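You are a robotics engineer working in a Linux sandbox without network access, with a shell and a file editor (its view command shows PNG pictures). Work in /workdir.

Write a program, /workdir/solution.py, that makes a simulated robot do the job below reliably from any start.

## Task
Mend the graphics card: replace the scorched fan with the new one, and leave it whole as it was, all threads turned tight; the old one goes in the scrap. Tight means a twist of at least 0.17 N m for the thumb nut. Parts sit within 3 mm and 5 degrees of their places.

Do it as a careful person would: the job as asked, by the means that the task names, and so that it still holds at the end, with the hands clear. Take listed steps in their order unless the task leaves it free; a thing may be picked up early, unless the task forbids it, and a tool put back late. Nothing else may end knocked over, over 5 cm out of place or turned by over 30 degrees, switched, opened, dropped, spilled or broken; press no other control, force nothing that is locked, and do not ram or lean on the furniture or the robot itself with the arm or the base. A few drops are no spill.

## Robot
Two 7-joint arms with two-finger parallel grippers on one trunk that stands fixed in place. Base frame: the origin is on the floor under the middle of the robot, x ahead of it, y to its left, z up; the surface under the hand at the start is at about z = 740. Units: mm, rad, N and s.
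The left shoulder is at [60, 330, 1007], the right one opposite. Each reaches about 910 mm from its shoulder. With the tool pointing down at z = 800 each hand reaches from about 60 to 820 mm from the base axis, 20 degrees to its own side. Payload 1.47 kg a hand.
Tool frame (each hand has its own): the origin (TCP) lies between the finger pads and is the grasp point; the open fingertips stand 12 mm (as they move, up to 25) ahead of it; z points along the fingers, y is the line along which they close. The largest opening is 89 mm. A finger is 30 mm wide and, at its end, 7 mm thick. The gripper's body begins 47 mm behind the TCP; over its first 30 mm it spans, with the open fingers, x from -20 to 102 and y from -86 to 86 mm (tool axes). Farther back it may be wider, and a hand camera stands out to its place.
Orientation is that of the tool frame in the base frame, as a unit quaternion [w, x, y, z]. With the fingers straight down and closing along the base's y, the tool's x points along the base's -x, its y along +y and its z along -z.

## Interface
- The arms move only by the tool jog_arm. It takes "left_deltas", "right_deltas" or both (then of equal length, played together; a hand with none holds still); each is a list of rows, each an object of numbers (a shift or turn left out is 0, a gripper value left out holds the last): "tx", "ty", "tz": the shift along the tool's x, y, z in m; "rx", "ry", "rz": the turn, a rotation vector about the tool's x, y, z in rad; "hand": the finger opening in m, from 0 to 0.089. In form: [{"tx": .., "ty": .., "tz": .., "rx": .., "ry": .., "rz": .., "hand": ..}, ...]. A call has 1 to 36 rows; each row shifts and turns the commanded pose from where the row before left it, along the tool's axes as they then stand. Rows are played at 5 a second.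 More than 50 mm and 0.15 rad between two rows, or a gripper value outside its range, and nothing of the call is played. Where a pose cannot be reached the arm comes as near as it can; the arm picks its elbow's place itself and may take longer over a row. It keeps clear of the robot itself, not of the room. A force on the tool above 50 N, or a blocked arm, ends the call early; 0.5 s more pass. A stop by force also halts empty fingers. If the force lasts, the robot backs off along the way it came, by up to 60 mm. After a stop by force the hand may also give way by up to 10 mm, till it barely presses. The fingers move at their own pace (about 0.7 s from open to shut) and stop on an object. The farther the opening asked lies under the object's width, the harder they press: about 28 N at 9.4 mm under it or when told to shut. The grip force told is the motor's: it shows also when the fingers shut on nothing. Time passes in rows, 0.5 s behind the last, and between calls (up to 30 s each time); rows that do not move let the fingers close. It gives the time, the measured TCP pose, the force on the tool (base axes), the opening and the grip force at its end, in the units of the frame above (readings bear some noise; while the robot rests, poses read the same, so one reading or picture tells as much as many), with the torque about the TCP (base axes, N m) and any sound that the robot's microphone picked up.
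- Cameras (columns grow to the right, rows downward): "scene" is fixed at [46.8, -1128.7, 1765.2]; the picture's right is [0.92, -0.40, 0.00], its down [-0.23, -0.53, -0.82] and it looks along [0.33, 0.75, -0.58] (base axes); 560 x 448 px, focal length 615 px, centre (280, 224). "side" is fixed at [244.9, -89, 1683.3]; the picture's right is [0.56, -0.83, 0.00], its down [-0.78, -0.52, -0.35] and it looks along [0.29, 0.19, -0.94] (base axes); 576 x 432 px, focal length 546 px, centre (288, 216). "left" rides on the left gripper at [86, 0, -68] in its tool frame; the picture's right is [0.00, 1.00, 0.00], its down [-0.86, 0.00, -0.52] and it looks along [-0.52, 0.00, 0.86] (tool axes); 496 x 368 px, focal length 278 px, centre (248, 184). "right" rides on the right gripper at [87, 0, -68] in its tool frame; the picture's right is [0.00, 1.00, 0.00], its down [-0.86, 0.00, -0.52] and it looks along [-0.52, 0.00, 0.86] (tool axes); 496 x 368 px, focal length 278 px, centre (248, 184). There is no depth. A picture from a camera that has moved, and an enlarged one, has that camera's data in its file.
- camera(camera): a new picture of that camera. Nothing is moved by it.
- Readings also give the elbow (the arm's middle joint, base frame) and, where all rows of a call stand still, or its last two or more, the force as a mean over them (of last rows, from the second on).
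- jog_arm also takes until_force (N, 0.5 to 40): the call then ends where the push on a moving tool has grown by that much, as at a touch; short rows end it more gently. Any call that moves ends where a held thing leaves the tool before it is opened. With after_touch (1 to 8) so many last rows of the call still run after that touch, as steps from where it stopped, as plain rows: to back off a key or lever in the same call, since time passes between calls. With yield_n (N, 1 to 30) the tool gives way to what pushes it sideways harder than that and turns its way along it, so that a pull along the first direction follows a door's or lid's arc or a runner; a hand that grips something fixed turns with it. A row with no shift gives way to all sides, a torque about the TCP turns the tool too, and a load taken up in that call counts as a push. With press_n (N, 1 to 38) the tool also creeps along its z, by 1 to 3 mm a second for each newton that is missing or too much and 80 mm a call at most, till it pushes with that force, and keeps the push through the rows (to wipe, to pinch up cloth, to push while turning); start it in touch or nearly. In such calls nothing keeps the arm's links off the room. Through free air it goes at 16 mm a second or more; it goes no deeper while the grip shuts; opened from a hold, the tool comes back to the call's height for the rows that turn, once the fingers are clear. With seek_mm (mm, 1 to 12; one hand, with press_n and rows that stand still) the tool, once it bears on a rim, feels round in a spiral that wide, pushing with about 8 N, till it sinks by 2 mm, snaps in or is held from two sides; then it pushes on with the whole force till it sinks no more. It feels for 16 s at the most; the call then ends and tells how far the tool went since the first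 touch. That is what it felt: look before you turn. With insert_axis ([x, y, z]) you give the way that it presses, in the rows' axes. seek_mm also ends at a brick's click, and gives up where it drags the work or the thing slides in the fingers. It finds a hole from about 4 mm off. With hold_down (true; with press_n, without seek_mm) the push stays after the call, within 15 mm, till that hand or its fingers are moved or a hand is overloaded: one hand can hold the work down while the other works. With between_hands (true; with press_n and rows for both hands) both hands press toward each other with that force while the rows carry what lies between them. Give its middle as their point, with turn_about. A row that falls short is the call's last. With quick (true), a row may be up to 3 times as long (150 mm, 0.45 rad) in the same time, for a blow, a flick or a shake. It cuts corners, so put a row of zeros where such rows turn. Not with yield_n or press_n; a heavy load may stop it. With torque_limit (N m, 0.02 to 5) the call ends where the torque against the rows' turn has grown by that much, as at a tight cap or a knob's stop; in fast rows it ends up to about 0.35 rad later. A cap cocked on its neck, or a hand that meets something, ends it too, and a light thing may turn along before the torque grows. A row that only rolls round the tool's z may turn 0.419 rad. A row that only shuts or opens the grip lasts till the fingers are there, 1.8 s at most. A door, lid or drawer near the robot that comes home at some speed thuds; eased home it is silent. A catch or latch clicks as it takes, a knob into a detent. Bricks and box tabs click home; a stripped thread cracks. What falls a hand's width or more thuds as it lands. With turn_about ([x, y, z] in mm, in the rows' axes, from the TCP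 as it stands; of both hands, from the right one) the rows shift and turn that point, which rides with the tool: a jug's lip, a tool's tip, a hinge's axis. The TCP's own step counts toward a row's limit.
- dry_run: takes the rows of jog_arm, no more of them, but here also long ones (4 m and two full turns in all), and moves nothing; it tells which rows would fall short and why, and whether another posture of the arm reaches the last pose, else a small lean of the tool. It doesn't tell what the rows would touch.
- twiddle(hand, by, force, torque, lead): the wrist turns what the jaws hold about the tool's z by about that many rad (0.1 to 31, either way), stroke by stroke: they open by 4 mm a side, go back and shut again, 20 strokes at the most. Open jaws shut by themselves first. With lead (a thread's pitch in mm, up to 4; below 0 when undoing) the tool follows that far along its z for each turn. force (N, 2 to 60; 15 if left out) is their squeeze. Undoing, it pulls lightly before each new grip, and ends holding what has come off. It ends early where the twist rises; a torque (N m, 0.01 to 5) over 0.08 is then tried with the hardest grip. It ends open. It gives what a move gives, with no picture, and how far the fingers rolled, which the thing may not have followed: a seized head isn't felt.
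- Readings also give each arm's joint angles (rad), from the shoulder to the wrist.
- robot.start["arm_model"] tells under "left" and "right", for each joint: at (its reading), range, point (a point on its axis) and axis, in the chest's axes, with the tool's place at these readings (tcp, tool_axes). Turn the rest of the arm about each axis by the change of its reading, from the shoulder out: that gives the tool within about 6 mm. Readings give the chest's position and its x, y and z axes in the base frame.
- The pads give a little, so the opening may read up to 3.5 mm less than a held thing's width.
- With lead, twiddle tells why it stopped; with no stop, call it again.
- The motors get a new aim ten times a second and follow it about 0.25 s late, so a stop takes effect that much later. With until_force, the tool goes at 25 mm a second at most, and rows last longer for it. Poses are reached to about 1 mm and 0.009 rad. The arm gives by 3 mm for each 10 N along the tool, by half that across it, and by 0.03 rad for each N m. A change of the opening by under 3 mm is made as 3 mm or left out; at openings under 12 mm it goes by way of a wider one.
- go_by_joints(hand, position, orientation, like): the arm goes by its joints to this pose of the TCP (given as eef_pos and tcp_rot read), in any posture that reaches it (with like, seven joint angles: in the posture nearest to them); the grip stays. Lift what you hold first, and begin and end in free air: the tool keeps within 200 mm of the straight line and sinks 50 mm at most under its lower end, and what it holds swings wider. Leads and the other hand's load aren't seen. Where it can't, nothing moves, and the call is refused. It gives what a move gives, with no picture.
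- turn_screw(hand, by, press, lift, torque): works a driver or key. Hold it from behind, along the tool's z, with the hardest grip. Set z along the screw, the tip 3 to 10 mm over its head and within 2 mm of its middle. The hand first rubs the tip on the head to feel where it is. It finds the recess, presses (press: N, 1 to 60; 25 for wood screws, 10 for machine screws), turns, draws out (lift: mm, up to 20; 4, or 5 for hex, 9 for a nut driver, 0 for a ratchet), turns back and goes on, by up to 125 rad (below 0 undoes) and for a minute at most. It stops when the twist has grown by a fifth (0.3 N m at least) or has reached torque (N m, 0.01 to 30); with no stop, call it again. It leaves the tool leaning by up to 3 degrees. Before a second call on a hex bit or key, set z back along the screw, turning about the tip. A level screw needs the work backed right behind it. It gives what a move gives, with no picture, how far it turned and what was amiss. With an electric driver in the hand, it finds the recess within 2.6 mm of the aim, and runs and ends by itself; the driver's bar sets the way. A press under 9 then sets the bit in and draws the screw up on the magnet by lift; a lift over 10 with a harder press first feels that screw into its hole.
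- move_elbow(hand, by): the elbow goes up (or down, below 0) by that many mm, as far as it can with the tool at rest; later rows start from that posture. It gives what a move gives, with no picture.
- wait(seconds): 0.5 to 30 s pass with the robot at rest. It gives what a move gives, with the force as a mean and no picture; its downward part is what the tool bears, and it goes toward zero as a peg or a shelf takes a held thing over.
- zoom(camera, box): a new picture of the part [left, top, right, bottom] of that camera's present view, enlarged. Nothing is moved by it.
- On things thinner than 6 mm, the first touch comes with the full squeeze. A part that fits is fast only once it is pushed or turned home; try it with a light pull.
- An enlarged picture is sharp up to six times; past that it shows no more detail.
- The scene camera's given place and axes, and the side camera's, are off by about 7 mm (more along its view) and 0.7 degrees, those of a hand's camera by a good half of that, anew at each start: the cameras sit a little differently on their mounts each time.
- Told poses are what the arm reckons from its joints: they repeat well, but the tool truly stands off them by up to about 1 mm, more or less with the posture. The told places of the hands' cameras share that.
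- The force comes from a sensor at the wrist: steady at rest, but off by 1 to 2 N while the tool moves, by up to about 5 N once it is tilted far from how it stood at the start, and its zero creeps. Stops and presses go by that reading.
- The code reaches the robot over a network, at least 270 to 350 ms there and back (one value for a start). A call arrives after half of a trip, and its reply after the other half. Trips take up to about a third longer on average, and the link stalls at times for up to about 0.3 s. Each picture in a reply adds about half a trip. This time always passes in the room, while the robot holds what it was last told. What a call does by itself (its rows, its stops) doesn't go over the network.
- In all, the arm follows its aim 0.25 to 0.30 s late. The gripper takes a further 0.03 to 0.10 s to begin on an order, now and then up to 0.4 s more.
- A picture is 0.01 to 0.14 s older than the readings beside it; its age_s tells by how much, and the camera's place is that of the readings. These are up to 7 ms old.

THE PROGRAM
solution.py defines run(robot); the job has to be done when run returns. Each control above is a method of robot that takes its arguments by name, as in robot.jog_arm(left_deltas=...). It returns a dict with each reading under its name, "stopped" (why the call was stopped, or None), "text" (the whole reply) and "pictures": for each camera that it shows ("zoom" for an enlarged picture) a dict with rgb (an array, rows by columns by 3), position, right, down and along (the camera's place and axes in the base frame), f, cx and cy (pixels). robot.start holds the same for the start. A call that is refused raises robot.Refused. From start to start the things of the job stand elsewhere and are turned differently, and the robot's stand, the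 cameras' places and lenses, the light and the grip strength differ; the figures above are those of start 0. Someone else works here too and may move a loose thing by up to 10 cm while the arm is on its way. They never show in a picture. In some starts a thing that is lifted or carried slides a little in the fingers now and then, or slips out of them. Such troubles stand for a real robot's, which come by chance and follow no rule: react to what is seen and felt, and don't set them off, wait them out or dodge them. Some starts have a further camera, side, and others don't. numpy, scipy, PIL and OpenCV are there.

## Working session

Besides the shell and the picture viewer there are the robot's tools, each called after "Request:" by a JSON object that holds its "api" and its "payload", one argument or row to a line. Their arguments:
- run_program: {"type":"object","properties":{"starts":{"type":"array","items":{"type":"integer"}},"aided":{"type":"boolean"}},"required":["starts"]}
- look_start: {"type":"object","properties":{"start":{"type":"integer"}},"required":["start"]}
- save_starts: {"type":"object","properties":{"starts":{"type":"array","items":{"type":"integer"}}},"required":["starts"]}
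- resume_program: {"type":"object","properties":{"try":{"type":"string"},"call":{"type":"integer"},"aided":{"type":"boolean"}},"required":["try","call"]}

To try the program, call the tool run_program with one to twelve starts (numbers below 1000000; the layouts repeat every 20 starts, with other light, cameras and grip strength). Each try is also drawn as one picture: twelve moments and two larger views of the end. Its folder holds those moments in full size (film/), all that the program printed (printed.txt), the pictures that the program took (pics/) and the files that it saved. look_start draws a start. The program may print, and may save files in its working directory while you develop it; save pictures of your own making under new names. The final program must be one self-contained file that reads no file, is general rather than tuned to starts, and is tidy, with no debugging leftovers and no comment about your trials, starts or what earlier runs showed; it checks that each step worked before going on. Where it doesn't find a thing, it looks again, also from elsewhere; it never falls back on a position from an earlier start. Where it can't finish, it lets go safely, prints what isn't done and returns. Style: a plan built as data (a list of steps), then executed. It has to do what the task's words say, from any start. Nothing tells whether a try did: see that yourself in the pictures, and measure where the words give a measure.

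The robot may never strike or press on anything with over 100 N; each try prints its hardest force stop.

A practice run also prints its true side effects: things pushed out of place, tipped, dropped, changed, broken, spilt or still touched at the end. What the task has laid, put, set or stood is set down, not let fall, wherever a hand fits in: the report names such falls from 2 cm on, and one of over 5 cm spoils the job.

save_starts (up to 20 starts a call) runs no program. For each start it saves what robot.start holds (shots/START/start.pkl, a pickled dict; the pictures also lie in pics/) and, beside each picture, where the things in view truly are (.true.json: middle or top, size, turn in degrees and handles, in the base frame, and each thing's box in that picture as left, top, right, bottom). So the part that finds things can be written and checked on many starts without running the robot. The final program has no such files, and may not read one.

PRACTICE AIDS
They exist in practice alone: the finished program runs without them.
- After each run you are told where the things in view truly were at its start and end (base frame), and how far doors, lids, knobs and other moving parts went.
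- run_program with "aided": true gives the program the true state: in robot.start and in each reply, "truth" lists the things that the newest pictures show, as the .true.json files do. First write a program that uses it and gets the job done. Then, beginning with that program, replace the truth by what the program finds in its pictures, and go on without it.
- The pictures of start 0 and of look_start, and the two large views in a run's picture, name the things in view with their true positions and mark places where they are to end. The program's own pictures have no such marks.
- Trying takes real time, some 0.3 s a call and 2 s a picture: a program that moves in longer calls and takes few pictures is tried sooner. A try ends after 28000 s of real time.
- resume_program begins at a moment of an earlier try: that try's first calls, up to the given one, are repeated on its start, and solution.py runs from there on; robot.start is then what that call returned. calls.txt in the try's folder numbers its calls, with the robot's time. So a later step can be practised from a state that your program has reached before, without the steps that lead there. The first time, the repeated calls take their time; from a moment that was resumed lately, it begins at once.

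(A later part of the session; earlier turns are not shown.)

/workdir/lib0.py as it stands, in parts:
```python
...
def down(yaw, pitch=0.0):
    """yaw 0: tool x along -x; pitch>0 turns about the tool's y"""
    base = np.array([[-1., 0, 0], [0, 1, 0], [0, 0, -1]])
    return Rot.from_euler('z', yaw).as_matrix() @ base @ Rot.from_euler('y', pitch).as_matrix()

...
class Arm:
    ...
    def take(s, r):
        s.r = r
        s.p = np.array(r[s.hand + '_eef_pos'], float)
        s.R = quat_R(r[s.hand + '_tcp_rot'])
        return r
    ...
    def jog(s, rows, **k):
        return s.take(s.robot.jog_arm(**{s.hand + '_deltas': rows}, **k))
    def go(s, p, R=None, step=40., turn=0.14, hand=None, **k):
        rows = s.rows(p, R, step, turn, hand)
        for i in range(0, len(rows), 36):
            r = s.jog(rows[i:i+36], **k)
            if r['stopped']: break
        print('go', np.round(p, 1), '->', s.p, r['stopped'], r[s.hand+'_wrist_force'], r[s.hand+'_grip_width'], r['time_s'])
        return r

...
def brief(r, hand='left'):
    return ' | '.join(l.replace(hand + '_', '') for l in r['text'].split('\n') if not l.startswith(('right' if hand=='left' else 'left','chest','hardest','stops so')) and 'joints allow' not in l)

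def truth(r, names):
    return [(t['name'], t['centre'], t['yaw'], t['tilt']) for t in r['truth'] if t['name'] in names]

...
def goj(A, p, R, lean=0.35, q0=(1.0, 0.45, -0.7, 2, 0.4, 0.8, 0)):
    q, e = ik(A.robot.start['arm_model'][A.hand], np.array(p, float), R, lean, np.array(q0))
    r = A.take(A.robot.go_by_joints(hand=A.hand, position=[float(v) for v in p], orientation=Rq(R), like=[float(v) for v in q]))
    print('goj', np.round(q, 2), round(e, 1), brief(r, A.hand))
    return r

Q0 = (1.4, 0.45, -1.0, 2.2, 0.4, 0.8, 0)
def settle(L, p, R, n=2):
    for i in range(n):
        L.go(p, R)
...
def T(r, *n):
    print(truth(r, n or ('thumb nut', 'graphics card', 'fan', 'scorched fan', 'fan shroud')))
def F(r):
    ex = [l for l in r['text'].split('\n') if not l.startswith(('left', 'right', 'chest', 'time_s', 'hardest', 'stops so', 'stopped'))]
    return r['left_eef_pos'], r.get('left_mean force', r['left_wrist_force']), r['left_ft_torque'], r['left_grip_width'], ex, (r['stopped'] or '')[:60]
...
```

View /workdir/pics/a.png

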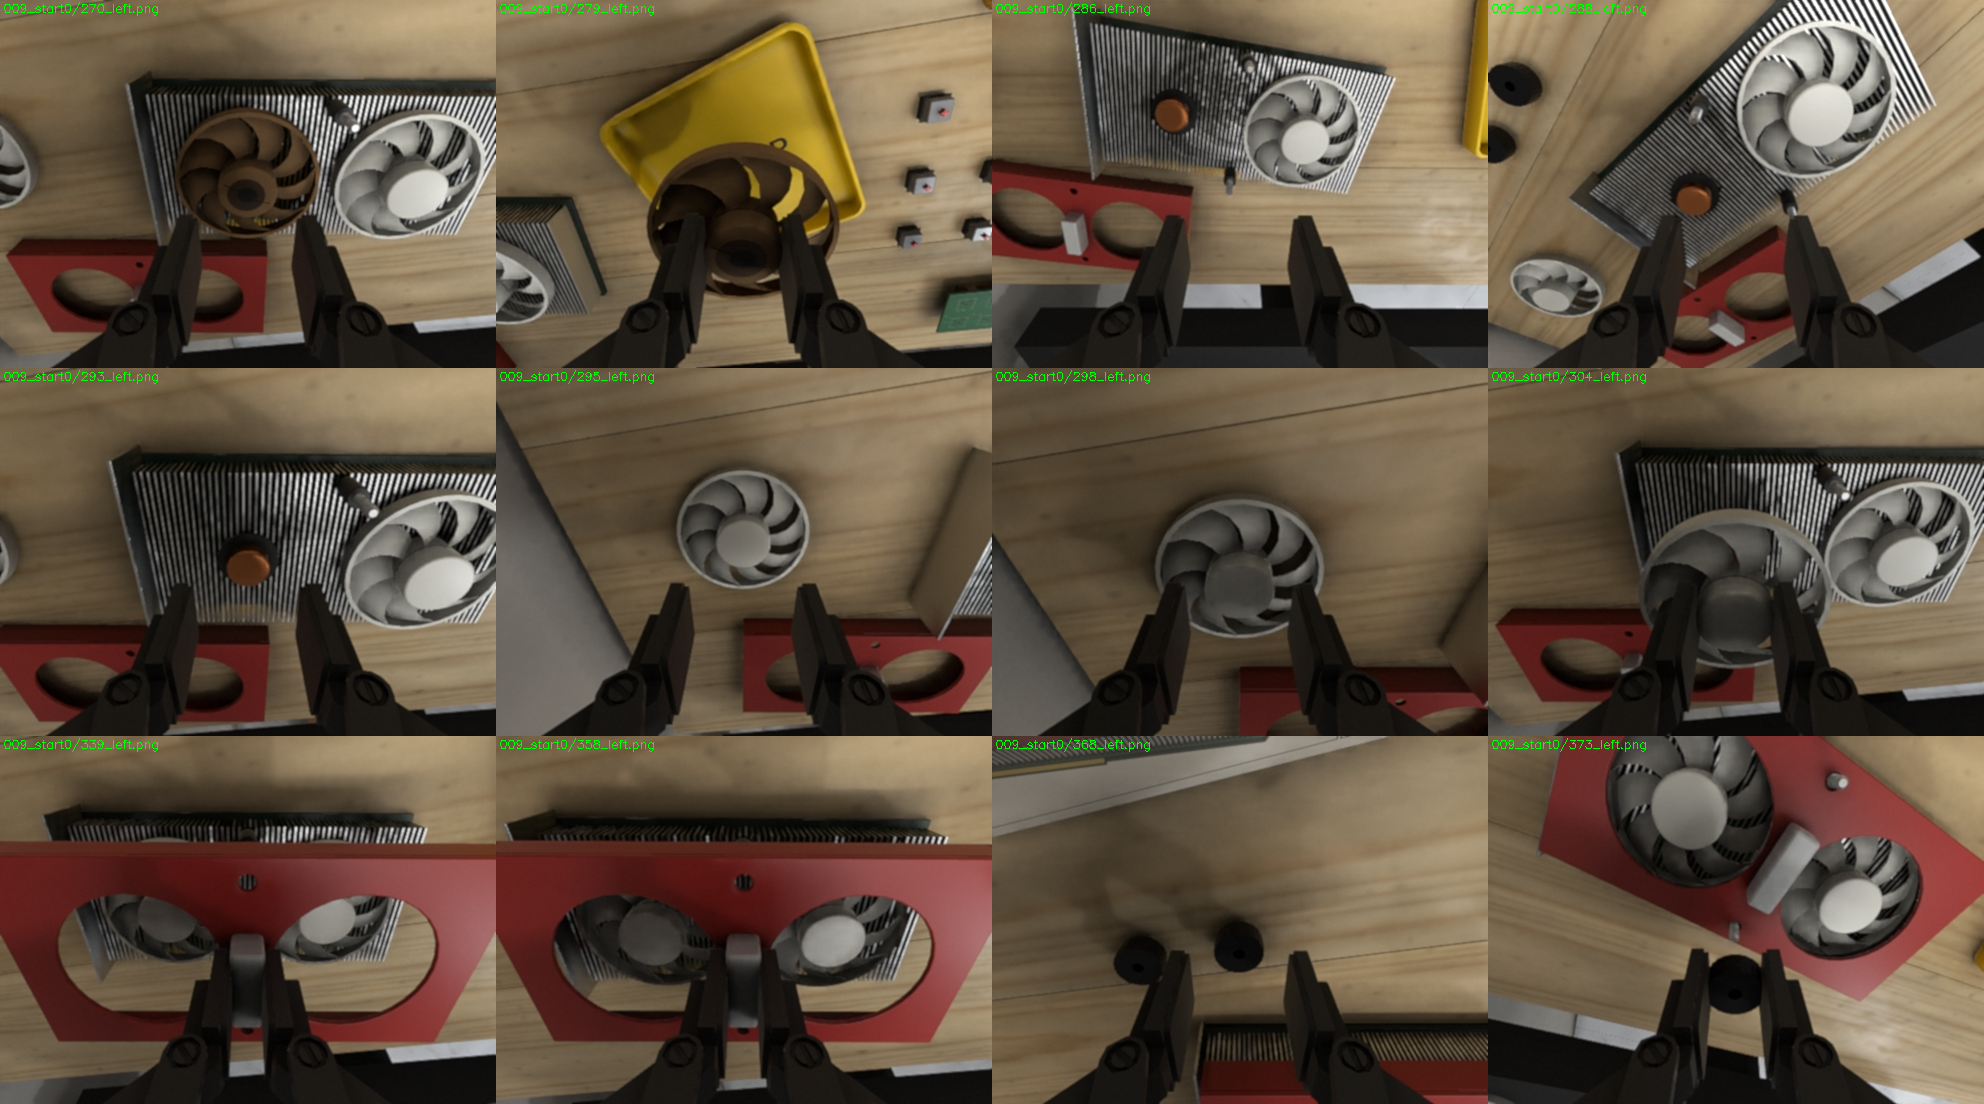

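```bash
cd /workdir; cat lib0.py > solution.py; cat >> solution.py <<'E'

def run(robot):
    L = Arm(robot, 'left')
    yaw = math.radians(171); S = 0.52
    N = np.array([464.4, 144.3])
    for dx in (3, 2, 1, 0):
        settle(L, [N[0] + dx, N[1], 835], down(yaw + S))
        r = L.jog([{'tz': 0.001}]*18, until_force=3); print(dx, F(r))
        L.go([L.p[0], L.p[1], 835])
    settle(L, [N[0] + 2.5, N[1] + 1, 832], down(yaw + S))
    r = L.jog([{}]*5, press_n=5, seek_mm=5); print('seek', r['time_s'], F(r))
    T(robot.camera(camera='left'), 'graphics card', 'thumb nut')
    r = L.jog([{'rz': 2*S/3}]*3 + [{}], press_n=3); print('turn', r['time_s'], F(r))
    T(robot.camera(camera='left'), 'graphics card', 'thumb nut')
    L.jog([{'hand': 0.030}])
    settle(L, [N[0], N[1], 817], down(yaw + S))
    T(robot.camera(camera='left'), 'graphics card', 'thumb nut')
    cyc = [{'hand': 0}] + [{'rz': 2*S/3}]*3 + [{}] + [{'hand': 0.030}] + [{'rz': -2*S/3}]*3 + [{}]
    for i in range(14):
        r = L.jog(cyc * 3, torque_limit=0.1)
        print(i, r['time_s'], F(r), r['stopped'])
        if i % 3 == 0 or r['stopped']: T(robot.camera(camera='left'), 'thumb nut', 'graphics card')
        if r['stopped']: break
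    print(r['text'])
E
```

```text
(no output)
```

Request:
{"api": "resume_program", "payload": {
  "try": "009_start0",
  "call": 321,
  "aided": true
}}

```text
start 0: the program ran to its end; ended at 701 s after 28 calls; force stops 0; side effects: gpu nut1 is still touched; picture: runs/010_start0/film.png
truly, at the start (base frame, mm): graphics card middle [506.0, 137.0, 769.0], turned -100.0 degrees; fan shroud middle [508.0, 136.0, 784.0], turned -100.0 degrees; fan middle [545.0, 372.0, 750.0], turned 153.0 degrees; fan middle [499.0, 89.0, 778.0], turned -100.0 degrees; thumb nut middle [466.0, 143.0, 794.0], turned -100.0 degrees; thumb nut middle [549.0, 128.0, 794.0], turned -100.0 degrees; scorched fan middle [516.0, 182.0, 778.0], turned -100.0 degrees; scrap top [550.0, -98.0, 744.0], turned 108.0 degrees; scrap tray middle [550.0, -98.0, 750.0], turned -72.0 degrees; key switch middle [520.0, -215.0, 748.0], turned -90.0 degrees; key switch middle [570.0, -215.0, 748.0], turned -90.0 degrees; key switch middle [470.0, -215.0, 748.0], turned -90.0 degrees; gold knob middle [625.0, -240.0, 748.0], turned -90.0 degrees; key switch middle [520.0, -265.0, 748.0], turned -90.0 degrees; key switch middle [570.0, -265.0, 748.0], turned -90.0 degrees; key switch middle [470.0, -265.0, 748.0], turned -90.0 degrees
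truly, at the end (base frame, mm): graphics card middle [503.0, 136.0, 769.0], turned -99.0 degrees; fan shroud middle [506.0, 134.0, 784.0], turned -99.0 degrees; fan middle [513.0, 181.0, 778.0], turned 152.0 degrees; fan middle [498.0, 89.0, 778.0], turned -100.0 degrees; thumb nut middle [477.0, 149.0, 794.0], turned 71.0 degrees; scorched fan middle [550.0, -98.0, 754.0], turned -100.0 degrees; scrap top [550.0, -98.0, 744.0], turned 108.0 degrees; keypad circuit board middle [380.0, -315.0, 763.0], turned -90.0 degrees; key switch middle [470.0, -265.0, 748.0], turned -90.0 degrees; scrap tray middle [550.0, -98.0, 750.0], turned -72.0 degrees; key switch middle [470.0, -215.0, 748.0], turned -90.0 degrees; key switch middle [520.0, -265.0, 748.0], turned -90.0 degrees; key switch middle [520.0, -215.0, 748.0], turned -90.0 degrees; macro pad case middle [523.0, -400.0, 750.0], turned -90.0 degrees; key switch middle [570.0, -265.0, 748.0], turned -90.0 degrees; switch plate middle [380.0, -485.0, 756.0], turned -90.0 degrees
.9
go [464.4 144.3 835. ] -> [464.7 143.7 834.9] None [-0.3, -0.2, 0.8] 22.0 664.0
go [464.4 144.3 835. ] -> [464.3 144.6 835.1] None [-0.1, -0.2, 0.9] 22.0 665.1
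0 ([464.5, 144.3, 820.6], [-0.4, 0.1, 1.3], [0.01, -0.08, -0.01], 22.0, [], 'stopped in row 16 (left hand): the force on the tool changed')
go [464.5 144.3 835. ] -> [465.  144.8 835.1] None [-0.2, -0.3, 1.0] 22.4 670.4
go [466.9 145.3 832. ] -> [465.8 145.1 831.6] None [-0.8, -0.4, 1.2] 22.4 671.5
go [466.9 145.3 832. ] -> [467.4 145.5 832.6] None [-0.5, -0.5, 1.0] 22.4 672.5
seek 690.2 ([474.6, 149.2, 826.9], [-0.76, -0.45, 5.68], [-0.01, -0.12, 0.0], 22.4, ['the left tool went since the first touch: [6.9, 4.0, -1.6]'], '')
[('graphics card', [500.0, 136.0, 769.0], -99.0, 0), ('thumb nut', [475.0, 149.0, 805.0], 133.0, 3)]
turn 692.5 ([474.0, 149.6, 825.6], [-0.8, -0.7, 0.7], [0.1, -0.13, 0.0], 22.4, [], '')
[('graphics card', [500.0, 136.0, 769.0], -99.0, 0), ('thumb nut', [474.0, 150.0, 804.0], 73.0, 4)]
go [464.4 144.3 817. ] -> [463.9 142.6 817.8] None [-1.6, -3.3, 3.1] 30.1 696.9
go [464.4 144.3 817. ] -> [464.  143.8 817.6] None [-1.0, -4.1, 2.7] 30.1 697.9
[('graphics card', [501.0, 138.0, 769.0], -99.0, 0), ('thumb nut', [473.0, 151.0, 794.0], 81.0, 0)]
0 700.5 ([465.3, 149.2, 816.9], [-0.2, -0.5, 0.6], [0.09, -0.05, 0.0], 22.4, [], 'stopped in row 4 (left hand): the torque grew by the amount ') stopped in row 4 (left hand): the torque grew by the amount asked; the commanded pose is now the measured one
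[('graphics card', [503.0, 136.0, 769.0], -99.0, 0), ('thumb nut', [477.0, 149.0, 794.0], 71.0, 0)]
time_s: 700.5
left_eef_pos: [465.3, 149.2, 816.9]
left_tcp_rot: [-0.003, 1.0, 0.017, 0.002]
left_wrist_force: [-0.2, -0.5, 0.6]
left_ft_torque: [0.09, -0.05, 0.0]
left_grip_width: 22.4
left_finger_force: 27.7
left_joint angles: [1.492, 0.333, -1.073, 2.311, 0.442, 0.716, 0.136]
left_elbow: [114.9, 214.0, 1276.1]
right_eef_pos: [379.7, -280.0, 999.7]
right_tcp_rot: [0.0, -0.001, 1.0, 0.0]
right_wrist_force: [0.2, 0.2, -0.4]
right_ft_torque: [-0.02, 0.02, -0.04]
right_grip_width: 88.9
right_finger_force: 0.1
right_joint angles: [-0.005, -0.529, 0.133, 2.433, 0.072, 1.236, -3.056]
right_elbow: [-43.1, -323.0, 1286.1]
left joints allow a turn about the tool's z of: [3.491, -3.316]
chest position: [0.1, 0.1, 1006.9]
chest axes: [[1.0, 0.0, 0.0], [0.0, 1.0, -0.0001], [0.0, 0.0001, 1.0]]
stopped in row 4 (left hand): the torque grew by the amount asked; the commanded pose is now the measured one
```

```bash
cd /workdir; grep -v "^go\|^right\|^chest" runs/010_start0/printed.txt | cut -c1-300; tail -1 runs/010_start0/calls.txt
```

```text
3 ([467.2, 144.1, 828.7], [-0.2, -0.4, 1.3], [0.06, -0.06, 0.01], 22.0, [], 'stopped in row 9 (left hand): the force on the tool changed ')
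2 ([466.9, 144.1, 828.7], [-0.5, -0.3, 1.2], [0.02, -0.1, 0.0], 22.0, [], 'stopped in row 9 (left hand): the force on the tool changed ')
1 ([465.5, 144.4, 826.7], [-0.4, -0.3, 0.6], [0.06, -0.08, 0.0], 22.0, [], 'stopped in row 11 (left hand): the force on the tool changed')
0 ([464.5, 144.3, 820.6], [-0.4, 0.1, 1.3], [0.01, -0.08, -0.01], 22.0, [], 'stopped in row 16 (left hand): the force on the tool changed')
seek 690.2 ([474.6, 149.2, 826.9], [-0.76, -0.45, 5.68], [-0.01, -0.12, 0.0], 22.4, ['the left tool went since the first touch: [6.9, 4.0, -1.6]'], '')
[('graphics card', [500.0, 136.0, 769.0], -99.0, 0), ('thumb nut', [475.0, 149.0, 805.0], 133.0, 3)]
turn 692.5 ([474.0, 149.6, 825.6], [-0.8, -0.7, 0.7], [0.1, -0.13, 0.0], 22.4, [], '')
[('graphics card', [500.0, 136.0, 769.0], -99.0, 0), ('thumb nut', [474.0, 150.0, 804.0], 73.0, 4)]
[('graphics card', [501.0, 138.0, 769.0], -99.0, 0), ('thumb nut', [473.0, 151.0, 794.0], 81.0, 0)]
0 700.5 ([465.3, 149.2, 816.9], [-0.2, -0.5, 0.6], [0.09, -0.05, 0.0], 22.4, [], 'stopped in row 4 (left hand): the torque grew by the amount ') stopped in row 4 (left hand): the torque grew by the amount asked; the commanded pose is now the measured one
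[('graphics card', [503.0, 136.0, 769.0], -99.0, 0), ('thumb nut', [477.0, 149.0, 794.0], 71.0, 0)]
time_s: 700.5
left_eef_pos: [465.3, 149.2, 816.9]
left_tcp_rot: [-0.003, 1.0, 0.017, 0.002]
left_wrist_force: [-0.2, -0.5, 0.6]
left_ft_torque: [0.09, -0.05, 0.0]
left_grip_width: 22.4
left_finger_force: 27.7
left_joint angles: [1.492, 0.333, -1.073, 2.311, 0.442, 0.716, 0.136]
left_elbow: [114.9, 214.0, 1276.1]
left joints allow a turn about the tool's z of: [3.491, -3.316]
stopped in row 4 (left hand): the torque grew by the amount asked; the commanded pose is now the measured one
349 700.8 s camera
```

```bash
cd /workdir; cat lib0.py > solution.py; cat >> solution.py <<'E'

def run(robot):
    L = Arm(robot, 'left')
    yaw = math.radians(171); S = 0.52
    N = np.array([464.4, 144.3])
    for d in ((2.0, 0), (1.5, 0), (0, 1.5), (-1.2, 0), (0, -1.0), (0, 0)):
        settle(L, [N[0] + d[0], N[1] + d[1], 833], down(yaw + S))
        r = L.jog([{'tz': 0.001}]*16, until_force=3); print(d, F(r))
        r = L.jog([{}]*8, press_n=6); print('   press', r['time_s'], F(r))
        if d != (0, 0): L.go([L.p[0], L.p[1], 835])
    T(robot.camera(camera='left'), 'graphics card', 'thumb nut')
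    r = L.jog([{'rz': 2*S/3}]*3 + [{}], press_n=3); print('turn', r['time_s'], F(r))
    T(robot.camera(camera='left'), 'graphics card', 'thumb nut')
    L.jog([{'hand': 0.030}])
    settle(L, [L.p[0], L.p[1], 817], down(yaw + S))
    T(robot.camera(camera='left'), 'graphics card', 'thumb nut')
    cyc = [{'hand': 0}] + [{'rz': 2*S/3}]*3 + [{}] + [{'hand': 0.030}] + [{'rz': -2*S/3}]*3 + [{}]
    for i in range(14):
        r = L.jog(cyc * 3, torque_limit=0.1)
        print(i, r['time_s'], F(r), r['stopped'])
        if i % 3 == 0 or r['stopped']: T(robot.camera(camera='left'), 'thumb nut', 'graphics card')
        if r['stopped']: break
E
```

```text
(no output)
```

Request:
{"api": "resume_program", "payload": {
  "try": "009_start0",
  "call": 321,
  "aided": true
}}

```text
start 0: the program ran to its end; ended at 706 s after 38 calls; force stops 0; side effects: gpu nut1 is still touched; picture: runs/011_start0/film.png
truly, at the start (base frame, mm): graphics card middle [506.0, 137.0, 769.0], turned -100.0 degrees; fan shroud middle [508.0, 136.0, 784.0], turned -100.0 degrees; fan middle [545.0, 372.0, 750.0], turned 153.0 degrees; fan middle [499.0, 89.0, 778.0], turned -100.0 degrees; thumb nut middle [466.0, 143.0, 794.0], turned -100.0 degrees; thumb nut middle [549.0, 128.0, 794.0], turned -100.0 degrees; scorched fan middle [516.0, 182.0, 778.0], turned -100.0 degrees; scrap top [550.0, -98.0, 744.0], turned 108.0 degrees; scrap tray middle [550.0, -98.0, 750.0], turned -72.0 degrees; key switch middle [520.0, -215.0, 748.0], turned -90.0 degrees; key switch middle [570.0, -215.0, 748.0], turned -90.0 degrees; key switch middle [470.0, -215.0, 748.0], turned -90.0 degrees; gold knob middle [625.0, -240.0, 748.0], turned -90.0 degrees; key switch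 middle [520.0, -265.0, 748.0], turned -90.0 degrees; key switch middle [570.0, -265.0, 748.0], turned -90.0 degrees; key switch middle [470.0, -265.0, 748.0], turned -90.0 degrees
truly, at the end (base frame, mm): graphics card middle [502.0, 134.0, 769.0], turned -101.0 degrees; fan shroud middle [505.0, 131.0, 784.0], turned -101.0 degrees; fan middle [513.0, 179.0, 778.0], turned 151.0 degrees; fan middle [495.0, 87.0, 778.0], turned -100.0 degrees; thumb nut middle [474.0, 146.0, 797.0], turned 51.0 degrees; scorched fan middle [550.0, -98.0, 754.0], turned -100.0 degrees; scrap top [550.0, -98.0, 744.0], turned 108.0 degrees; keypad circuit board middle [380.0, -315.0, 763.0], turned -90.0 degrees; scrap tray middle [550.0, -98.0, 750.0], turned -72.0 degrees; key switch middle [470.0, -265.0, 748.0], turned -90.0 degrees; key switch middle [470.0, -215.0, 748.0], turned -90.0 degrees; key switch middle [520.0, -265.0, 748.0], turned -90.0 degrees; key switch middle [520.0, -215.0, 748.0], turned -90.0 degrees; macro pad case middle [523.0, -400.0, 750.0], turned -90.0 degrees; key switch middle [570.0, -265.0, 748.0], turned -90.0 degrees; switch plate middle [380.0, -485.0, 756.0], turned -90.0 degrees
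 in row 14 (left hand): the force on the tool changed')
   press 670.5 ([464.0, 144.9, 820.5], [-2.48, -0.04, 5.19], [0.02, -0.03, -0.01], 22.0, [], '')
go [464.  144.9 835. ] -> [463.9 145.1 833.7] None [-0.5, -0.5, 1.0] 22.0 671.8
go [463.2 144.3 833. ] -> [463.7 144.5 832.2] None [-0.4, -0.3, 0.6] 22.0 672.9
go [463.2 144.3 833. ] -> [462.8 144.5 833.5] None [-0.4, -0.5, 1.2] 22.0 674.0
(-1.2, 0) ([463.1, 144.7, 828.2], [-0.4, 0.0, 1.3], [0.11, -0.05, 0.0], 22.0, [], 'stopped in row 8 (left hand): the force on the tool changed ')
   press 679.1 ([462.7, 144.7, 824.7], [-1.58, 1.9, 3.74], [0.18, -0.07, 0.0], 22.0, [], '')
go [462.7 144.7 835. ] -> [463.1 144.2 834.8] None [-0.4, -0.2, 0.7] 22.0 680.2
go [464.4 143.3 833. ] -> [464.3 143.6 833.1] None [-0.2, -0.4, 0.7] 22.0 681.3
go [464.4 143.3 833. ] -> [464.5 143.3 833. ] None [-0.3, -0.4, 0.6] 22.0 682.4
(0, -1.0) ([464.6, 142.7, 829.0], [-0.1, -0.3, 1.5], [0.04, -0.05, 0.0], 22.0, [], 'stopped in row 6 (left hand): the force on the tool changed ')
   press 687.1 ([465.0, 142.6, 828.9], [-1.4, -0.1, 5.38], [0.05, -0.06, 0.0], 22.0, [], '')
go [465.  142.6 835. ] -> [464.6 143.1 832.9] None [-0.6, -0.5, 0.7] 22.0 688.2
go [464.4 144.3 833. ] -> [464.1 144.1 832.8] None [-0.5, -0.3, 0.8] 22.0 689.3
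go [464.4 144.3 833. ] -> [464.1 144.5 832.7] None [-0.4, -0.5, 0.8] 22.0 690.4
(0, 0) ([464.4, 144.7, 828.9], [-0.2, -0.4, 1.3], [0.05, -0.06, 0.0], 22.0, [], 'stopped in row 6 (left hand): the force on the tool changed ')
   press 695.1 ([464.8, 144.7, 828.8], [-1.79, 0.02, 5.61], [0.03, -0.03, 0.01], 22.0, [], '')
[('graphics card', [501.0, 140.0, 769.0], -100.0, 0), ('thumb nut', [464.0, 145.0, 807.0], 133.0, 4)]
turn 697.4 ([464.9, 143.6, 828.8], [-0.3, -1.2, 3.5], [0.02, -0.06, 0.0], 22.0, [], '')
[('graphics card', [501.0, 140.0, 769.0], -100.0, 0), ('thumb nut', [465.0, 144.0, 807.0], 73.0, 4)]
go [464.3 144.3 817. ] -> [464.7 144.4 817.4] None [-0.4, -0.5, 0.8] 29.7 701.7
go [464.3 144.3 817. ] -> [463.6 144.5 816.4] None [-0.1, -0.6, 1.2] 29.7 702.8
[('graphics card', [501.0, 140.0, 769.0], -100.0, 0), ('thumb nut', [474.0, 147.0, 797.0], 83.0, 90)]
0 705.2 ([463.4, 147.0, 816.6], [-0.2, 0.0, 1.0], [0.04, -0.06, 0.0], 24.8, [], 'stopped in row 5 (left hand): the torque grew by the amount ') stopped in row 5 (left hand): the torque grew by the amount asked; the commanded pose is now the measured one
[('graphics card', [502.0, 134.0, 769.0], -101.0, 0), ('thumb nut', [474.0, 146.0, 797.0], 51.0, 90)]
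```

```bash
cd /workdir; grep -v "^go\|^right\|^chest" runs/011_start0/printed.txt | cut -c1-240; tail -1 runs/011_start0/calls.txt
```

```text
(2.0, 0) ([465.5, 144.0, 827.3], [-0.9, -0.2, 1.6], [0.03, -0.09, 0.0], 22.0, [], 'stopped in row 7 (left hand): the force on the tool changed ')
   press 652.9 ([465.7, 143.9, 827.2], [-2.93, 0.56, 5.84], [0.01, -0.1, -0.02], 22.0, [], '')
(1.5, 0) ([466.0, 144.4, 827.8], [-0.7, 0.0, 0.8], [0.02, -0.09, 0.0], 22.0, [], 'stopped in row 7 (left hand): the force on the tool changed ')
   press 661.1 ([466.0, 144.7, 827.1], [-2.95, 0.68, 5.48], [-0.01, -0.14, -0.02], 22.0, [], '')
(0, 1.5) ([464.0, 145.0, 820.5], [-0.5, -0.8, 1.2], [0.03, -0.01, 0.0], 22.0, [], 'stopped in row 14 (left hand): the force on the tool changed')
   press 670.5 ([464.0, 144.9, 820.5], [-2.48, -0.04, 5.19], [0.02, -0.03, -0.01], 22.0, [], '')
(-1.2, 0) ([463.1, 144.7, 828.2], [-0.4, 0.0, 1.3], [0.11, -0.05, 0.0], 22.0, [], 'stopped in row 8 (left hand): the force on the tool changed ')
   press 679.1 ([462.7, 144.7, 824.7], [-1.58, 1.9, 3.74], [0.18, -0.07, 0.0], 22.0, [], '')
(0, -1.0) ([464.6, 142.7, 829.0], [-0.1, -0.3, 1.5], [0.04, -0.05, 0.0], 22.0, [], 'stopped in row 6 (left hand): the force on the tool changed ')
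   press 687.1 ([465.0, 142.6, 828.9], [-1.4, -0.1, 5.38], [0.05, -0.06, 0.0], 22.0, [], '')
(0, 0) ([464.4, 144.7, 828.9], [-0.2, -0.4, 1.3], [0.05, -0.06, 0.0], 22.0, [], 'stopped in row 6 (left hand): the force on the tool changed ')
   press 695.1 ([464.8, 144.7, 828.8], [-1.79, 0.02, 5.61], [0.03, -0.03, 0.01], 22.0, [], '')
[('graphics card', [501.0, 140.0, 769.0], -100.0, 0), ('thumb nut', [464.0, 145.0, 807.0], 133.0, 4)]
turn 697.4 ([464.9, 143.6, 828.8], [-0.3, -1.2, 3.5], [0.02, -0.06, 0.0], 22.0, [], '')
[('graphics card', [501.0, 140.0, 769.0], -100.0, 0), ('thumb nut', [465.0, 144.0, 807.0], 73.0, 4)]
[('graphics card', [501.0, 140.0, 769.0], -100.0, 0), ('thumb nut', [474.0, 147.0, 797.0], 83.0, 90)]
0 705.2 ([463.4, 147.0, 816.6], [-0.2, 0.0, 1.0], [0.04, -0.06, 0.0], 24.8, [], 'stopped in row 5 (left hand): the torque grew by the amount ') stopped in row 5 (left hand): the torque grew by the amount asked; the commanded pose is now the
[('graphics card', [502.0, 134.0, 769.0], -101.0, 0), ('thumb nut', [474.0, 146.0, 797.0], 51.0, 90)]
359 705.5 s camera
```

```bash
cd /workdir; cat lib0.py > solution.py; cat >> solution.py <<'E'

def run(robot):
    L = Arm(robot, 'left'); Rr = Arm(robot, 'right')
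    Rr.go([380, -280, 1000])
    yaw = math.radians(170)
    R = down(yaw); c = np.array([466.2, 143.3, 880.])
    goj(L, c, R, 0.4, Q0)
    def mv(d, n, still=0, **k):
        nonlocal c
        t = R.T @ np.array(d, float) / n / 1000
        r = L.jog([dict(tx=float(t[0]), ty=float(t[1]), tz=float(t[2]))]*n + [{}]*still, **k)
        c = c + d
        print(d, n, still, 'err', np.round(L.p - c, 1), np.round(Rot.from_matrix(L.R @ R.T).as_rotvec(), 4))
    mv([0,0,0],1); mv([0,0,0],4)
    for rep in range(2):
        mv([0,0,-30],1); mv([0,0,0],3); mv([0,0,-3],3); mv([0,0,-3],3); mv([0,0,-3],6); mv([0.3,0,0],1); mv([0,0.3,0],1); mv([-0.3,-0.3,0],1)
        mv([0,0,-6],6, until_force=3); mv([0,0,45],2); mv([0,0,-3],3); mv([0,0,3],3)
    L.jog([{'hand': 0.030}])
    mv([0,0,-50],2); mv([0,0,-16],8)
    r = L.jog([{'hand': 0}, {}, {}]); print(F(r))
    for i in range(12):
        r = L.jog([{'rz': -0.02}, {}, {}]); print('undo', r['left_ft_torque'], r['left_joint angles'][6])
    L.jog([{'rz': -0.2}])
    for i in range(36):
        r = L.jog([{'rz': 0.2 if i == 0 else 0.02}, {}, {}]); print('do', i, r['left_ft_torque'], r['left_mean force'], round(math.degrees(math.atan2(-L.R[0,1], L.R[1,1])), 1), F(r)[4])
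        if i % 6 == 5: T(robot.camera(camera='left'), 'graphics card', 'thumb nut')
E
```

```text
(no output)
```

Request:
{"api": "run_program", "payload": {
  "starts": [0],
  "aided": true
}}

```text
start 0: the program ran to its end; ended at 128 s after 87 calls; force stops 0; side effects: gpu nut0 is still touched; picture: runs/012_start0/film.png
truly, at the start (base frame, mm): graphics card middle [506.0, 137.0, 769.0], turned -100.0 degrees; fan shroud middle [508.0, 136.0, 784.0], turned -100.0 degrees; fan middle [545.0, 372.0, 750.0], turned 153.0 degrees; fan middle [499.0, 89.0, 778.0], turned -100.0 degrees; thumb nut middle [466.0, 143.0, 794.0], turned -100.0 degrees; thumb nut middle [549.0, 128.0, 794.0], turned -100.0 degrees; scorched fan middle [516.0, 182.0, 778.0], turned -100.0 degrees; scrap top [550.0, -98.0, 744.0], turned 108.0 degrees; scrap tray middle [550.0, -98.0, 750.0], turned -72.0 degrees; key switch middle [520.0, -215.0, 748.0], turned -90.0 degrees; key switch middle [570.0, -215.0, 748.0], turned -90.0 degrees; key switch middle [470.0, -215.0, 748.0], turned -90.0 degrees; gold knob middle [625.0, -240.0, 748.0], turned -90.0 degrees; key switch middle [520.0, -265.0, 748.0], turned -90.0 degrees; key switch middle [570.0, -265.0, 748.0], turned -90.0 degrees; key switch middle [470.0, -265.0, 748.0], turned -90.0 degrees
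truly, at the end (base frame, mm): graphics card middle [506.0, 137.0, 769.0], turned -100.0 degrees; fan shroud middle [508.0, 136.0, 784.0], turned -100.0 degrees; fan middle [545.0, 372.0, 750.0], turned 153.0 degrees; fan middle [499.0, 90.0, 778.0], turned -100.0 degrees; thumb nut middle [466.0, 143.0, 794.0], turned -112.0 degrees; thumb nut middle [549.0, 129.0, 794.0], turned -100.0 degrees; scorched fan middle [516.0, 182.0, 778.0], turned -100.0 degrees; scrap top [550.0, -98.0, 744.0], turned 108.0 degrees; keypad circuit board middle [380.0, -315.0, 763.0], turned -90.0 degrees; scrap tray middle [550.0, -98.0, 750.0], turned -72.0 degrees; key switch middle [470.0, -265.0, 748.0], turned -90.0 degrees; key switch middle [470.0, -215.0, 748.0], turned -90.0 degrees; key switch middle [520.0, -265.0, 748.0], turned -90.0 degrees; key switch middle [520.0, -215.0, 748.0], turned -90.0 degrees; macro pad case middle [523.0, -400.0, 750.0], turned -90.0 degrees; key switch middle [570.0, -265.0, 748.0], turned -90.0 degrees
humb nut', [466.0, 143.0, 794.0], -92.0, 0), ('thumb nut', [549.0, 129.0, 794.0], -100.0, 0)]
do 6 [0.0, -0.03, 0.05] [-0.23, 0.07, 0.42] 177.1 []
do 7 [-0.02, -0.05, 0.04] [-0.27, 0.14, 0.29] 176.0 []
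do 8 [0.09, -0.12, -0.05] [-0.33, 0.31, 0.49] 174.5 []
do 9 [-0.01, -0.01, 0.01] [-0.24, 0.3, 0.5] 173.5 []
do 10 [-0.12, -0.06, 0.08] [-0.28, 0.08, 0.43] 172.5 []
do 11 [0.08, -0.05, 0.0] [-0.12, -0.01, 0.34] 171.4 []
[('graphics card', [506.0, 137.0, 769.0], -100.0, 0), ('thumb nut', [466.0, 143.0, 794.0], -99.0, 0), ('thumb nut', [549.0, 129.0, 794.0], -100.0, 0)]
do 12 [-0.23, 0.03, 0.09] [-0.3, -0.06, 0.25] 170.0 []
do 13 [-0.07, -0.01, 0.07] [-0.18, -0.03, 0.17] 169.0 []
do 14 [-0.22, -0.03, 0.07] [0.02, 0.15, 0.17] 167.8 []
do 15 [-0.06, -0.02, 0.06] [0.03, 0.32, 0.37] 166.7 []
do 16 [-0.17, 0.03, 0.09] [-0.05, 0.34, 0.49] 165.7 []
do 17 [0.01, -0.05, 0.03] [-0.07, 0.18, 0.46] 164.4 []
[('graphics card', [506.0, 137.0, 769.0], -100.0, 0), ('thumb nut', [466.0, 143.0, 794.0], -105.0, 0), ('thumb nut', [549.0, 129.0, 794.0], -100.0, 0)]
do 18 [0.08, -0.09, 0.02] [-0.09, 0.12, 0.42] 163.4 []
do 19 [-0.05, -0.03, 0.09] [-0.29, -0.07, 0.33] 162.1 []
do 20 [0.08, -0.09, 0.04] [-0.4, 0.04, 0.27] 161.1 []
do 21 [0.05, -0.12, 0.09] [-0.54, -0.12, 0.28] 159.7 []
do 22 [-0.03, -0.04, 0.11] [-0.15, -0.23, 0.5] 158.7 []
do 23 [0.07, -0.05, 0.04] [-0.2, 0.14, 0.54] 157.5 []
[('graphics card', [506.0, 137.0, 769.0], -100.0, 0), ('thumb nut', [466.0, 143.0, 794.0], -110.0, 0), ('thumb nut', [549.0, 129.0, 794.0], -100.0, 0)]
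do 24 [0.0, -0.12, 0.06] [-0.13, 0.12, 0.57] 156.5 []
do 25 [-0.05, 0.01, 0.12] [0.11, 0.02, 0.44] 155.0 []
do 26 [-0.09, 0.0, 0.13] [0.11, -0.06, 0.54] 154.1 []
do 27 [0.05, -0.1, 0.01] [-0.07, 0.04, 0.33] 152.9 []
do 28 [-0.04, -0.01, 0.08] [-0.15, 0.18, 0.66] 151.8 []
do 29 [-0.09, 0.04, 0.07] [-0.2, 0.22, 0.47] 150.5 []
[('graphics card', [506.0, 137.0, 769.0], -100.0, 0), ('thumb nut', [466.0, 143.0, 794.0], -112.0, 0), ('thumb nut', [549.0, 129.0, 794.0], -100.0, 0)]
do 30 [0.15, -0.12, 0.03] [-0.22, -0.1, 0.44] 149.5 []
do 31 [0.0, -0.08, -0.06] [-0.13, -0.4, 0.46] 148.2 []
do 32 [-0.13, 0.0, 0.0] [-0.24, -0.04, 0.41] 147.2 []
do 33 [0.0, -0.08, 0.02] [-0.23, 0.05, 0.43] 146.1 []
do 34 [-0.01, -0.01, 0.05] [-0.08, 0.02, 0.38] 144.7 []
do 35 [-0.07, -0.06, 0.01] [-0.24, 0.23, 0.34] 143.6 []
[('graphics card', [506.0, 137.0, 769.0], -100.0, 0), ('thumb nut', [466.0, 143.0, 794.0], -112.0, 0), ('thumb nut', [549.0, 129.0, 794.0], -100.0, 0)]
```

```bash
cd /workdir; head -44 runs/012_start0/printed.txt | cut -c1-140 | tail -42
```

```text
[0, 0, 0] 1 0 err [-0.2  0.   0.3] [0.     0.     0.0003]
[0, 0, 0] 4 0 err [-0.2  0.   0.3] [0.     0.     0.0003]
[0, 0, -30] 1 0 err [ 0.2  0.4 -0.1] [ 0.0023  0.0038 -0.0017]
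[0, 0, 0] 3 0 err [ 0.2  0.6 -0.1] [0.     0.     0.0003]
[0, 0, -3] 3 0 err [0.2 0.2 0.4] [0.     0.     0.0003]
[0, 0, -3] 3 0 err [ 0.1 -0.3  0.2] [0.     0.     0.0003]
[0, 0, -3] 6 0 err [0.2 0.  0.3] [0.     0.     0.0003]
[0.3, 0, 0] 1 0 err [ 0.  -0.1  0.3] [0.     0.     0.0003]
[0, 0.3, 0] 1 0 err [0.2 0.1 0.3] [0.     0.     0.0003]
[-0.3, -0.3, 0] 1 0 err [ 0.1 -0.3  0.1] [0.     0.     0.0003]
[0, 0, -6] 6 0 err [0.5 0.5 0.4] [0.     0.     0.0003]
[0, 0, 45] 2 0 err [-0.4  0.4 -0.4] [-0.0002 -0.002  -0.0017]
[0, 0, -3] 3 0 err [ 0.   0.4 -0.2] [0.     0.     0.0003]
[0, 0, 3] 3 0 err [-0.4  0.4  0.2] [0.     0.     0.0003]
[0, 0, -30] 1 0 err [0.1 0.6 0.3] [0.0023 0.0038 0.0003]
[0, 0, 0] 3 0 err [-0.1  0.5  0.3] [0.     0.     0.0003]
[0, 0, -3] 3 0 err [ 0.2  0.4 -0.3] [0.0002 0.002  0.0003]
[0, 0, -3] 3 0 err [0.  0.3 0.4] [0.     0.     0.0003]
[0, 0, -3] 6 0 err [0.1 0.1 0.4] [0.     0.     0.0003]
[0.3, 0, 0] 1 0 err [-0.2  0.   0.4] [0.     0.     0.0003]
[0, 0.3, 0] 1 0 err [-0.2 -0.3  0.4] [0.     0.     0.0003]
[-0.3, -0.3, 0] 1 0 err [0.1 0.  0.4] [0.     0.     0.0003]
[0, 0, -6] 6 0 err [ 0.2  0.  -0.4] [0.     0.     0.0003]
[0, 0, 45] 2 0 err [-0.6 -0.1  0.2] [-0.0022 -0.0018  0.0003]
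[0, 0, -3] 3 0 err [-0.1  0.4 -0.5] [0.     0.     0.0003]
[0, 0, 3] 3 0 err [-0.5  0.2 -0.1] [0.     0.     0.0003]
[0, 0, -50] 2 0 err [ 0.1  0.4 -0.2] [0.0002 0.002  0.0003]
[0, 0, -16] 8 0 err [-0.3  0.2 -0.3] [0.0002 0.002  0.0003]
([465.9, 143.0, 813.9], [-0.21, -0.9, 0.49], [-0.05, 0.03, 0.0], 24.1, [], '')
undo [-0.01, 0.02, -0.02] -0.176
undo [0.01, -0.01, -0.04] -0.154
undo [0.02, -0.02, -0.03] -0.138
undo [-0.02, -0.01, -0.04] -0.117
undo [-0.01, -0.04, -0.03] -0.103
undo [0.08, -0.04, -0.03] -0.091
undo [0.09, -0.05, -0.04] -0.077
undo [-0.03, 0.01, -0.03] -0.058
undo [-0.06, -0.02, -0.03] -0.042
undo [-0.02, -0.02, -0.03] -0.024
undo [-0.05, 0.01, 0.01] -0.005
undo [-0.01, 0.0, 0.0] 0.01
do 0 [0.08, -0.02, 0.01] [-1.08, -2.25, 0.53] -176.3 []
```

```bash
cd /workdir; cat lib0.py > solution.py; cat >> solution.py <<'E'

def run(robot):
    L = Arm(robot, 'left'); Rr = Arm(robot, 'right')
    Rr.go([380, -280, 1000])
    yaw = math.radians(170)
    goj(L, [466.2, 143.3, 880.], down(yaw), 0.4, Q0)
    L.jog([{'hand': 0.030}])
    L.go([466.2, 143.3, 830.]); L.go([466.2, 143.3, 814.], step=4)
    ty = lambda: round(math.degrees(math.atan2(-L.R[0,1], L.R[1,1])) % 360, 1)
    def show(tag, r):
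        t = robot.camera(camera='left')
        print(tag, 'tool', ty(), r['left_ft_torque'], r['left_grip_width'], r['left_finger_force'], F(r)[4], (r['stopped'] or '')[:45], [(a[1][:2], a[2]) for a in truth(t, ('graphics card', 'thumb nut'))][:2])
    r = L.jog([{'hand': 0}, {}, {}]); show('grip', r)
    for lim in (0.08, 0.12, 0.16, 0.2, 0.3):
        r = L.jog([{'rz': -0.05}]*8, torque_limit=lim); show(f'undo {lim}', r)
        if not r['stopped']: break
    for lim, st in ((0.08, .05), (0.12, .05), (0.17, .05), (0.22, .05), (0.22, .15), (0.3, .05), (0.4, .05)):
        L.jog([{'hand': 0.030}]); L.go([466.2, 143.3, 814.], down(yaw + 0.35)); L.jog([{'hand': 0}, {}, {}])
        r = L.jog([{'rz': st}]*int(0.8/st), torque_limit=lim); show(f'do {lim} {st}', r)
        r = L.jog([{'rz': -0.1}]*5); show('   back', r)
    L.jog([{'hand': 0.030}]); L.go([466.2, 143.3, 814.], down(yaw + 0.45))
    r = L.take(robot.twiddle(hand='left', by=0.9, lead=0.8, torque=0.25)); show('twiddle', r); print(brief(r))
E
```

```text
(no output)
```

Request:
{"api": "run_program", "payload": {
  "starts": [0],
  "aided": true
}}

```text
start 0: the program ran to its end; ended at 121 s after 64 calls; force stops 0; side effects: none; picture: runs/013_start0/film.png
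truly, at the start (base frame, mm): graphics card middle [506.0, 137.0, 769.0], turned -100.0 degrees; fan shroud middle [508.0, 136.0, 784.0], turned -100.0 degrees; fan middle [545.0, 372.0, 750.0], turned 153.0 degrees; fan middle [499.0, 89.0, 778.0], turned -100.0 degrees; thumb nut middle [466.0, 143.0, 794.0], turned -100.0 degrees; thumb nut middle [549.0, 128.0, 794.0], turned -100.0 degrees; scorched fan middle [516.0, 182.0, 778.0], turned -100.0 degrees; scrap top [550.0, -98.0, 744.0], turned 108.0 degrees; scrap tray middle [550.0, -98.0, 750.0], turned -72.0 degrees; key switch middle [520.0, -215.0, 748.0], turned -90.0 degrees; key switch middle [570.0, -215.0, 748.0], turned -90.0 degrees; key switch middle [470.0, -215.0, 748.0], turned -90.0 degrees; gold knob middle [625.0, -240.0, 748.0], turned -90.0 degrees; key switch middle [520.0, -265.0, 748.0], turned -90.0 degrees; key switch middle [570.0, -265.0, 748.0], turned -90.0 degrees; key switch middle [470.0, -265.0, 748.0], turned -90.0 degrees
truly, at the end (base frame, mm): graphics card middle [505.0, 138.0, 769.0], turned -100.0 degrees; fan shroud middle [507.0, 137.0, 784.0], turned -100.0 degrees; fan middle [545.0, 372.0, 750.0], turned 153.0 degrees; fan middle [499.0, 90.0, 778.0], turned -100.0 degrees; thumb nut middle [465.0, 144.0, 794.0], turned -126.0 degrees; thumb nut middle [548.0, 129.0, 794.0], turned -100.0 degrees; scorched fan middle [515.0, 183.0, 778.0], turned -100.0 degrees; scrap top [550.0, -98.0, 744.0], turned 108.0 degrees; keypad circuit board middle [380.0, -315.0, 763.0], turned -90.0 degrees; scrap tray middle [550.0, -98.0, 750.0], turned -72.0 degrees; key switch middle [470.0, -265.0, 748.0], turned -90.0 degrees; key switch middle [470.0, -215.0, 748.0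], turned -90.0 degrees; key switch middle [520.0, -265.0, 748.0], turned -90.0 degrees; key switch middle [520.0, -215.0, 748.0], turned -90.0 degrees; macro pad case middle [523.0, -400.0, 750.0], turned -90.0 degrees; key switch middle [570.0, -265.0, 748.0], turned -90.0 degrees
466.2 143.3 814. ] -> [467.2 142.9 814.2] None [0.0, 0.0, 0.0] 30.1 31.5
do 0.12 0.05 tool 148.9 [-0.17, 0.03, 0.02] 22.4 27.4 [] stopped in row 15 (left hand): the torque gre [([506.0, 137.0], -100.0), ([466.0, 144.0], -99.0)]
   back tool 177.8 [0.06, -0.02, -0.04] 22.4 28.2 []  [([506.0, 137.0], -100.0), ([466.0, 144.0], -70.0)]
go [466.2 143.3 814. ] -> [466.3 142.  814.1] None [0.1, -0.1, 0.0] 29.7 44.7
do 0.17 0.05 tool 144.5 [-0.01, -0.04, 0.14] 22.4 27.4 []  [([506.0, 137.0], -100.0), ([466.0, 143.0], -105.0)]
   back tool 172.7 [-0.03, -0.07, 0.02] 22.4 27.9 []  [([506.0, 137.0], -100.0), ([466.0, 143.0], -77.0)]
go [466.2 143.3 814. ] -> [466.  143.4 813.9] None [-0.2, 0.1, 0.1] 29.7 57.5
do 0.22 0.05 tool 143.9 [0.02, -0.04, 0.01] 22.8 27.3 []  [([505.0, 137.0], -100.0), ([466.0, 143.0], -110.0)]
   back tool 172.8 [0.01, -0.06, -0.02] 22.8 27.5 []  [([506.0, 137.0], -100.0), ([466.0, 143.0], -81.0)]
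go [466.2 143.3 814. ] -> [466.1 143.1 814.1] None [-0.3, 0.0, 0.4] 29.7 71.8
do 0.22 0.15 tool 147.1 [-0.04, -0.03, 0.07] 23.4 28.1 []  [([506.0, 137.0], -100.0), ([466.0, 143.0], -112.0)]
   back tool 175.8 [0.04, 0.02, -0.02] 23.4 27.4 []  [([505.0, 138.0], -100.0), ([466.0, 144.0], -83.0)]
go [466.2 143.3 814. ] -> [465.5 143.4 813.4] None [-0.3, 0.1, 0.2] 29.7 81.4
do 0.3 0.05 tool 144.3 [-0.01, -0.01, 0.01] 23.4 28.2 []  [([505.0, 138.0], -100.0), ([466.0, 144.0], -114.0)]
   back tool 172.8 [-0.03, -0.02, 0.03] 23.1 28.1 []  [([505.0, 138.0], -100.0), ([466.0, 144.0], -85.0)]
go [466.2 143.3 814. ] -> [466.9 143.5 814.2] None [-0.4, 0.3, -0.1] 30.1 94.5
do 0.4 0.05 tool 144.8 [-0.07, 0.0, 0.12] 23.4 27.4 []  [([505.0, 138.0], -100.0), ([465.0, 144.0], -118.0)]
   back tool 173.0 [0.0, -0.02, -0.03] 23.4 28.0 []  [([505.0, 138.0], -100.0), ([465.0, 144.0], -90.0)]
go [466.2 143.3 814. ] -> [466.  142.3 813.9] None [-0.3, 0.0, 0.2] 29.7 107.3
twiddle tool 164.8 [-0.05, -0.02, 0.0] 34.3 0.0 ['fingers rolled: 0.401', 'strokes: 2'] the twist at the wrist rose to the torque ask [([505.0, 138.0], -100.0), ([465.0, 144.0], -126.0)]
time_s: 120.5 | eef_pos: [465.6, 143.3, 814.3] | tcp_rot: [0.001, 0.991, -0.132, 0.002] | wrist_force: [-0.1, 0.3, 0.4] | mean force: [-0.12, 0.15, 0.19] | ft_torque: [-0.05, -0.02, 0.0] | grip_width: 34.3 | finger_force: 0.0 | joint angles: [1.569, 0.415, -1.148, 2.295, 0.574, 0.749, -0.251] | elbow: [108.1, 191.9, 1266.0] | fingers rolled: 0.401 | strokes: 2 | stopped: the twist at the wrist rose to the torque asked for
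```

```bash
cd /workdir; grep -v "^go" runs/013_start0/printed.txt | cut -c1-420 | head -12
```

```text
grip tool 170.0 [0.1, -0.08, -0.03] 24.1 27.9 []  [([506.0, 137.0], -100.0), ([466.0, 143.0], -100.0)]
undo 0.08 tool 171.2 [-0.11, 0.02, 0.11] 24.1 28.0 [] stopped in row 2 (left hand): the torque grew [([506.0, 137.0], -100.0), ([466.0, 143.0], -99.0)]
undo 0.12 tool 193.7 [0.02, 0.0, -0.03] 24.1 27.9 []  [([506.0, 137.0], -100.0), ([466.0, 143.0], -76.0)]
do 0.08 0.05 tool 175.9 [-0.04, -0.04, -0.03] 24.1 28.2 [] stopped in row 6 (left hand): the torque grew [([506.0, 137.0], -100.0), ([466.0, 143.0], -90.0)]
   back tool 204.2 [-0.04, 0.03, -0.21] 24.1 27.8 []  [([506.0, 137.0], -100.0), ([466.0, 143.0], -62.0)]
do 0.12 0.05 tool 148.9 [-0.17, 0.03, 0.02] 22.4 27.4 [] stopped in row 15 (left hand): the torque gre [([506.0, 137.0], -100.0), ([466.0, 144.0], -99.0)]
   back tool 177.8 [0.06, -0.02, -0.04] 22.4 28.2 []  [([506.0, 137.0], -100.0), ([466.0, 144.0], -70.0)]
do 0.17 0.05 tool 144.5 [-0.01, -0.04, 0.14] 22.4 27.4 []  [([506.0, 137.0], -100.0), ([466.0, 143.0], -105.0)]
   back tool 172.7 [-0.03, -0.07, 0.02] 22.4 27.9 []  [([506.0, 137.0], -100.0), ([466.0, 143.0], -77.0)]
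do 0.22 0.05 tool 143.9 [0.02, -0.04, 0.01] 22.8 27.3 []  [([505.0, 137.0], -100.0), ([466.0, 143.0], -110.0)]
   back tool 172.8 [0.01, -0.06, -0.02] 22.8 27.5 []  [([506.0, 137.0], -100.0), ([466.0, 143.0], -81.0)]
do 0.22 0.15 tool 147.1 [-0.04, -0.03, 0.07] 23.4 28.1 []  [([506.0, 137.0], -100.0), ([466.0, 143.0], -112.0)]
```

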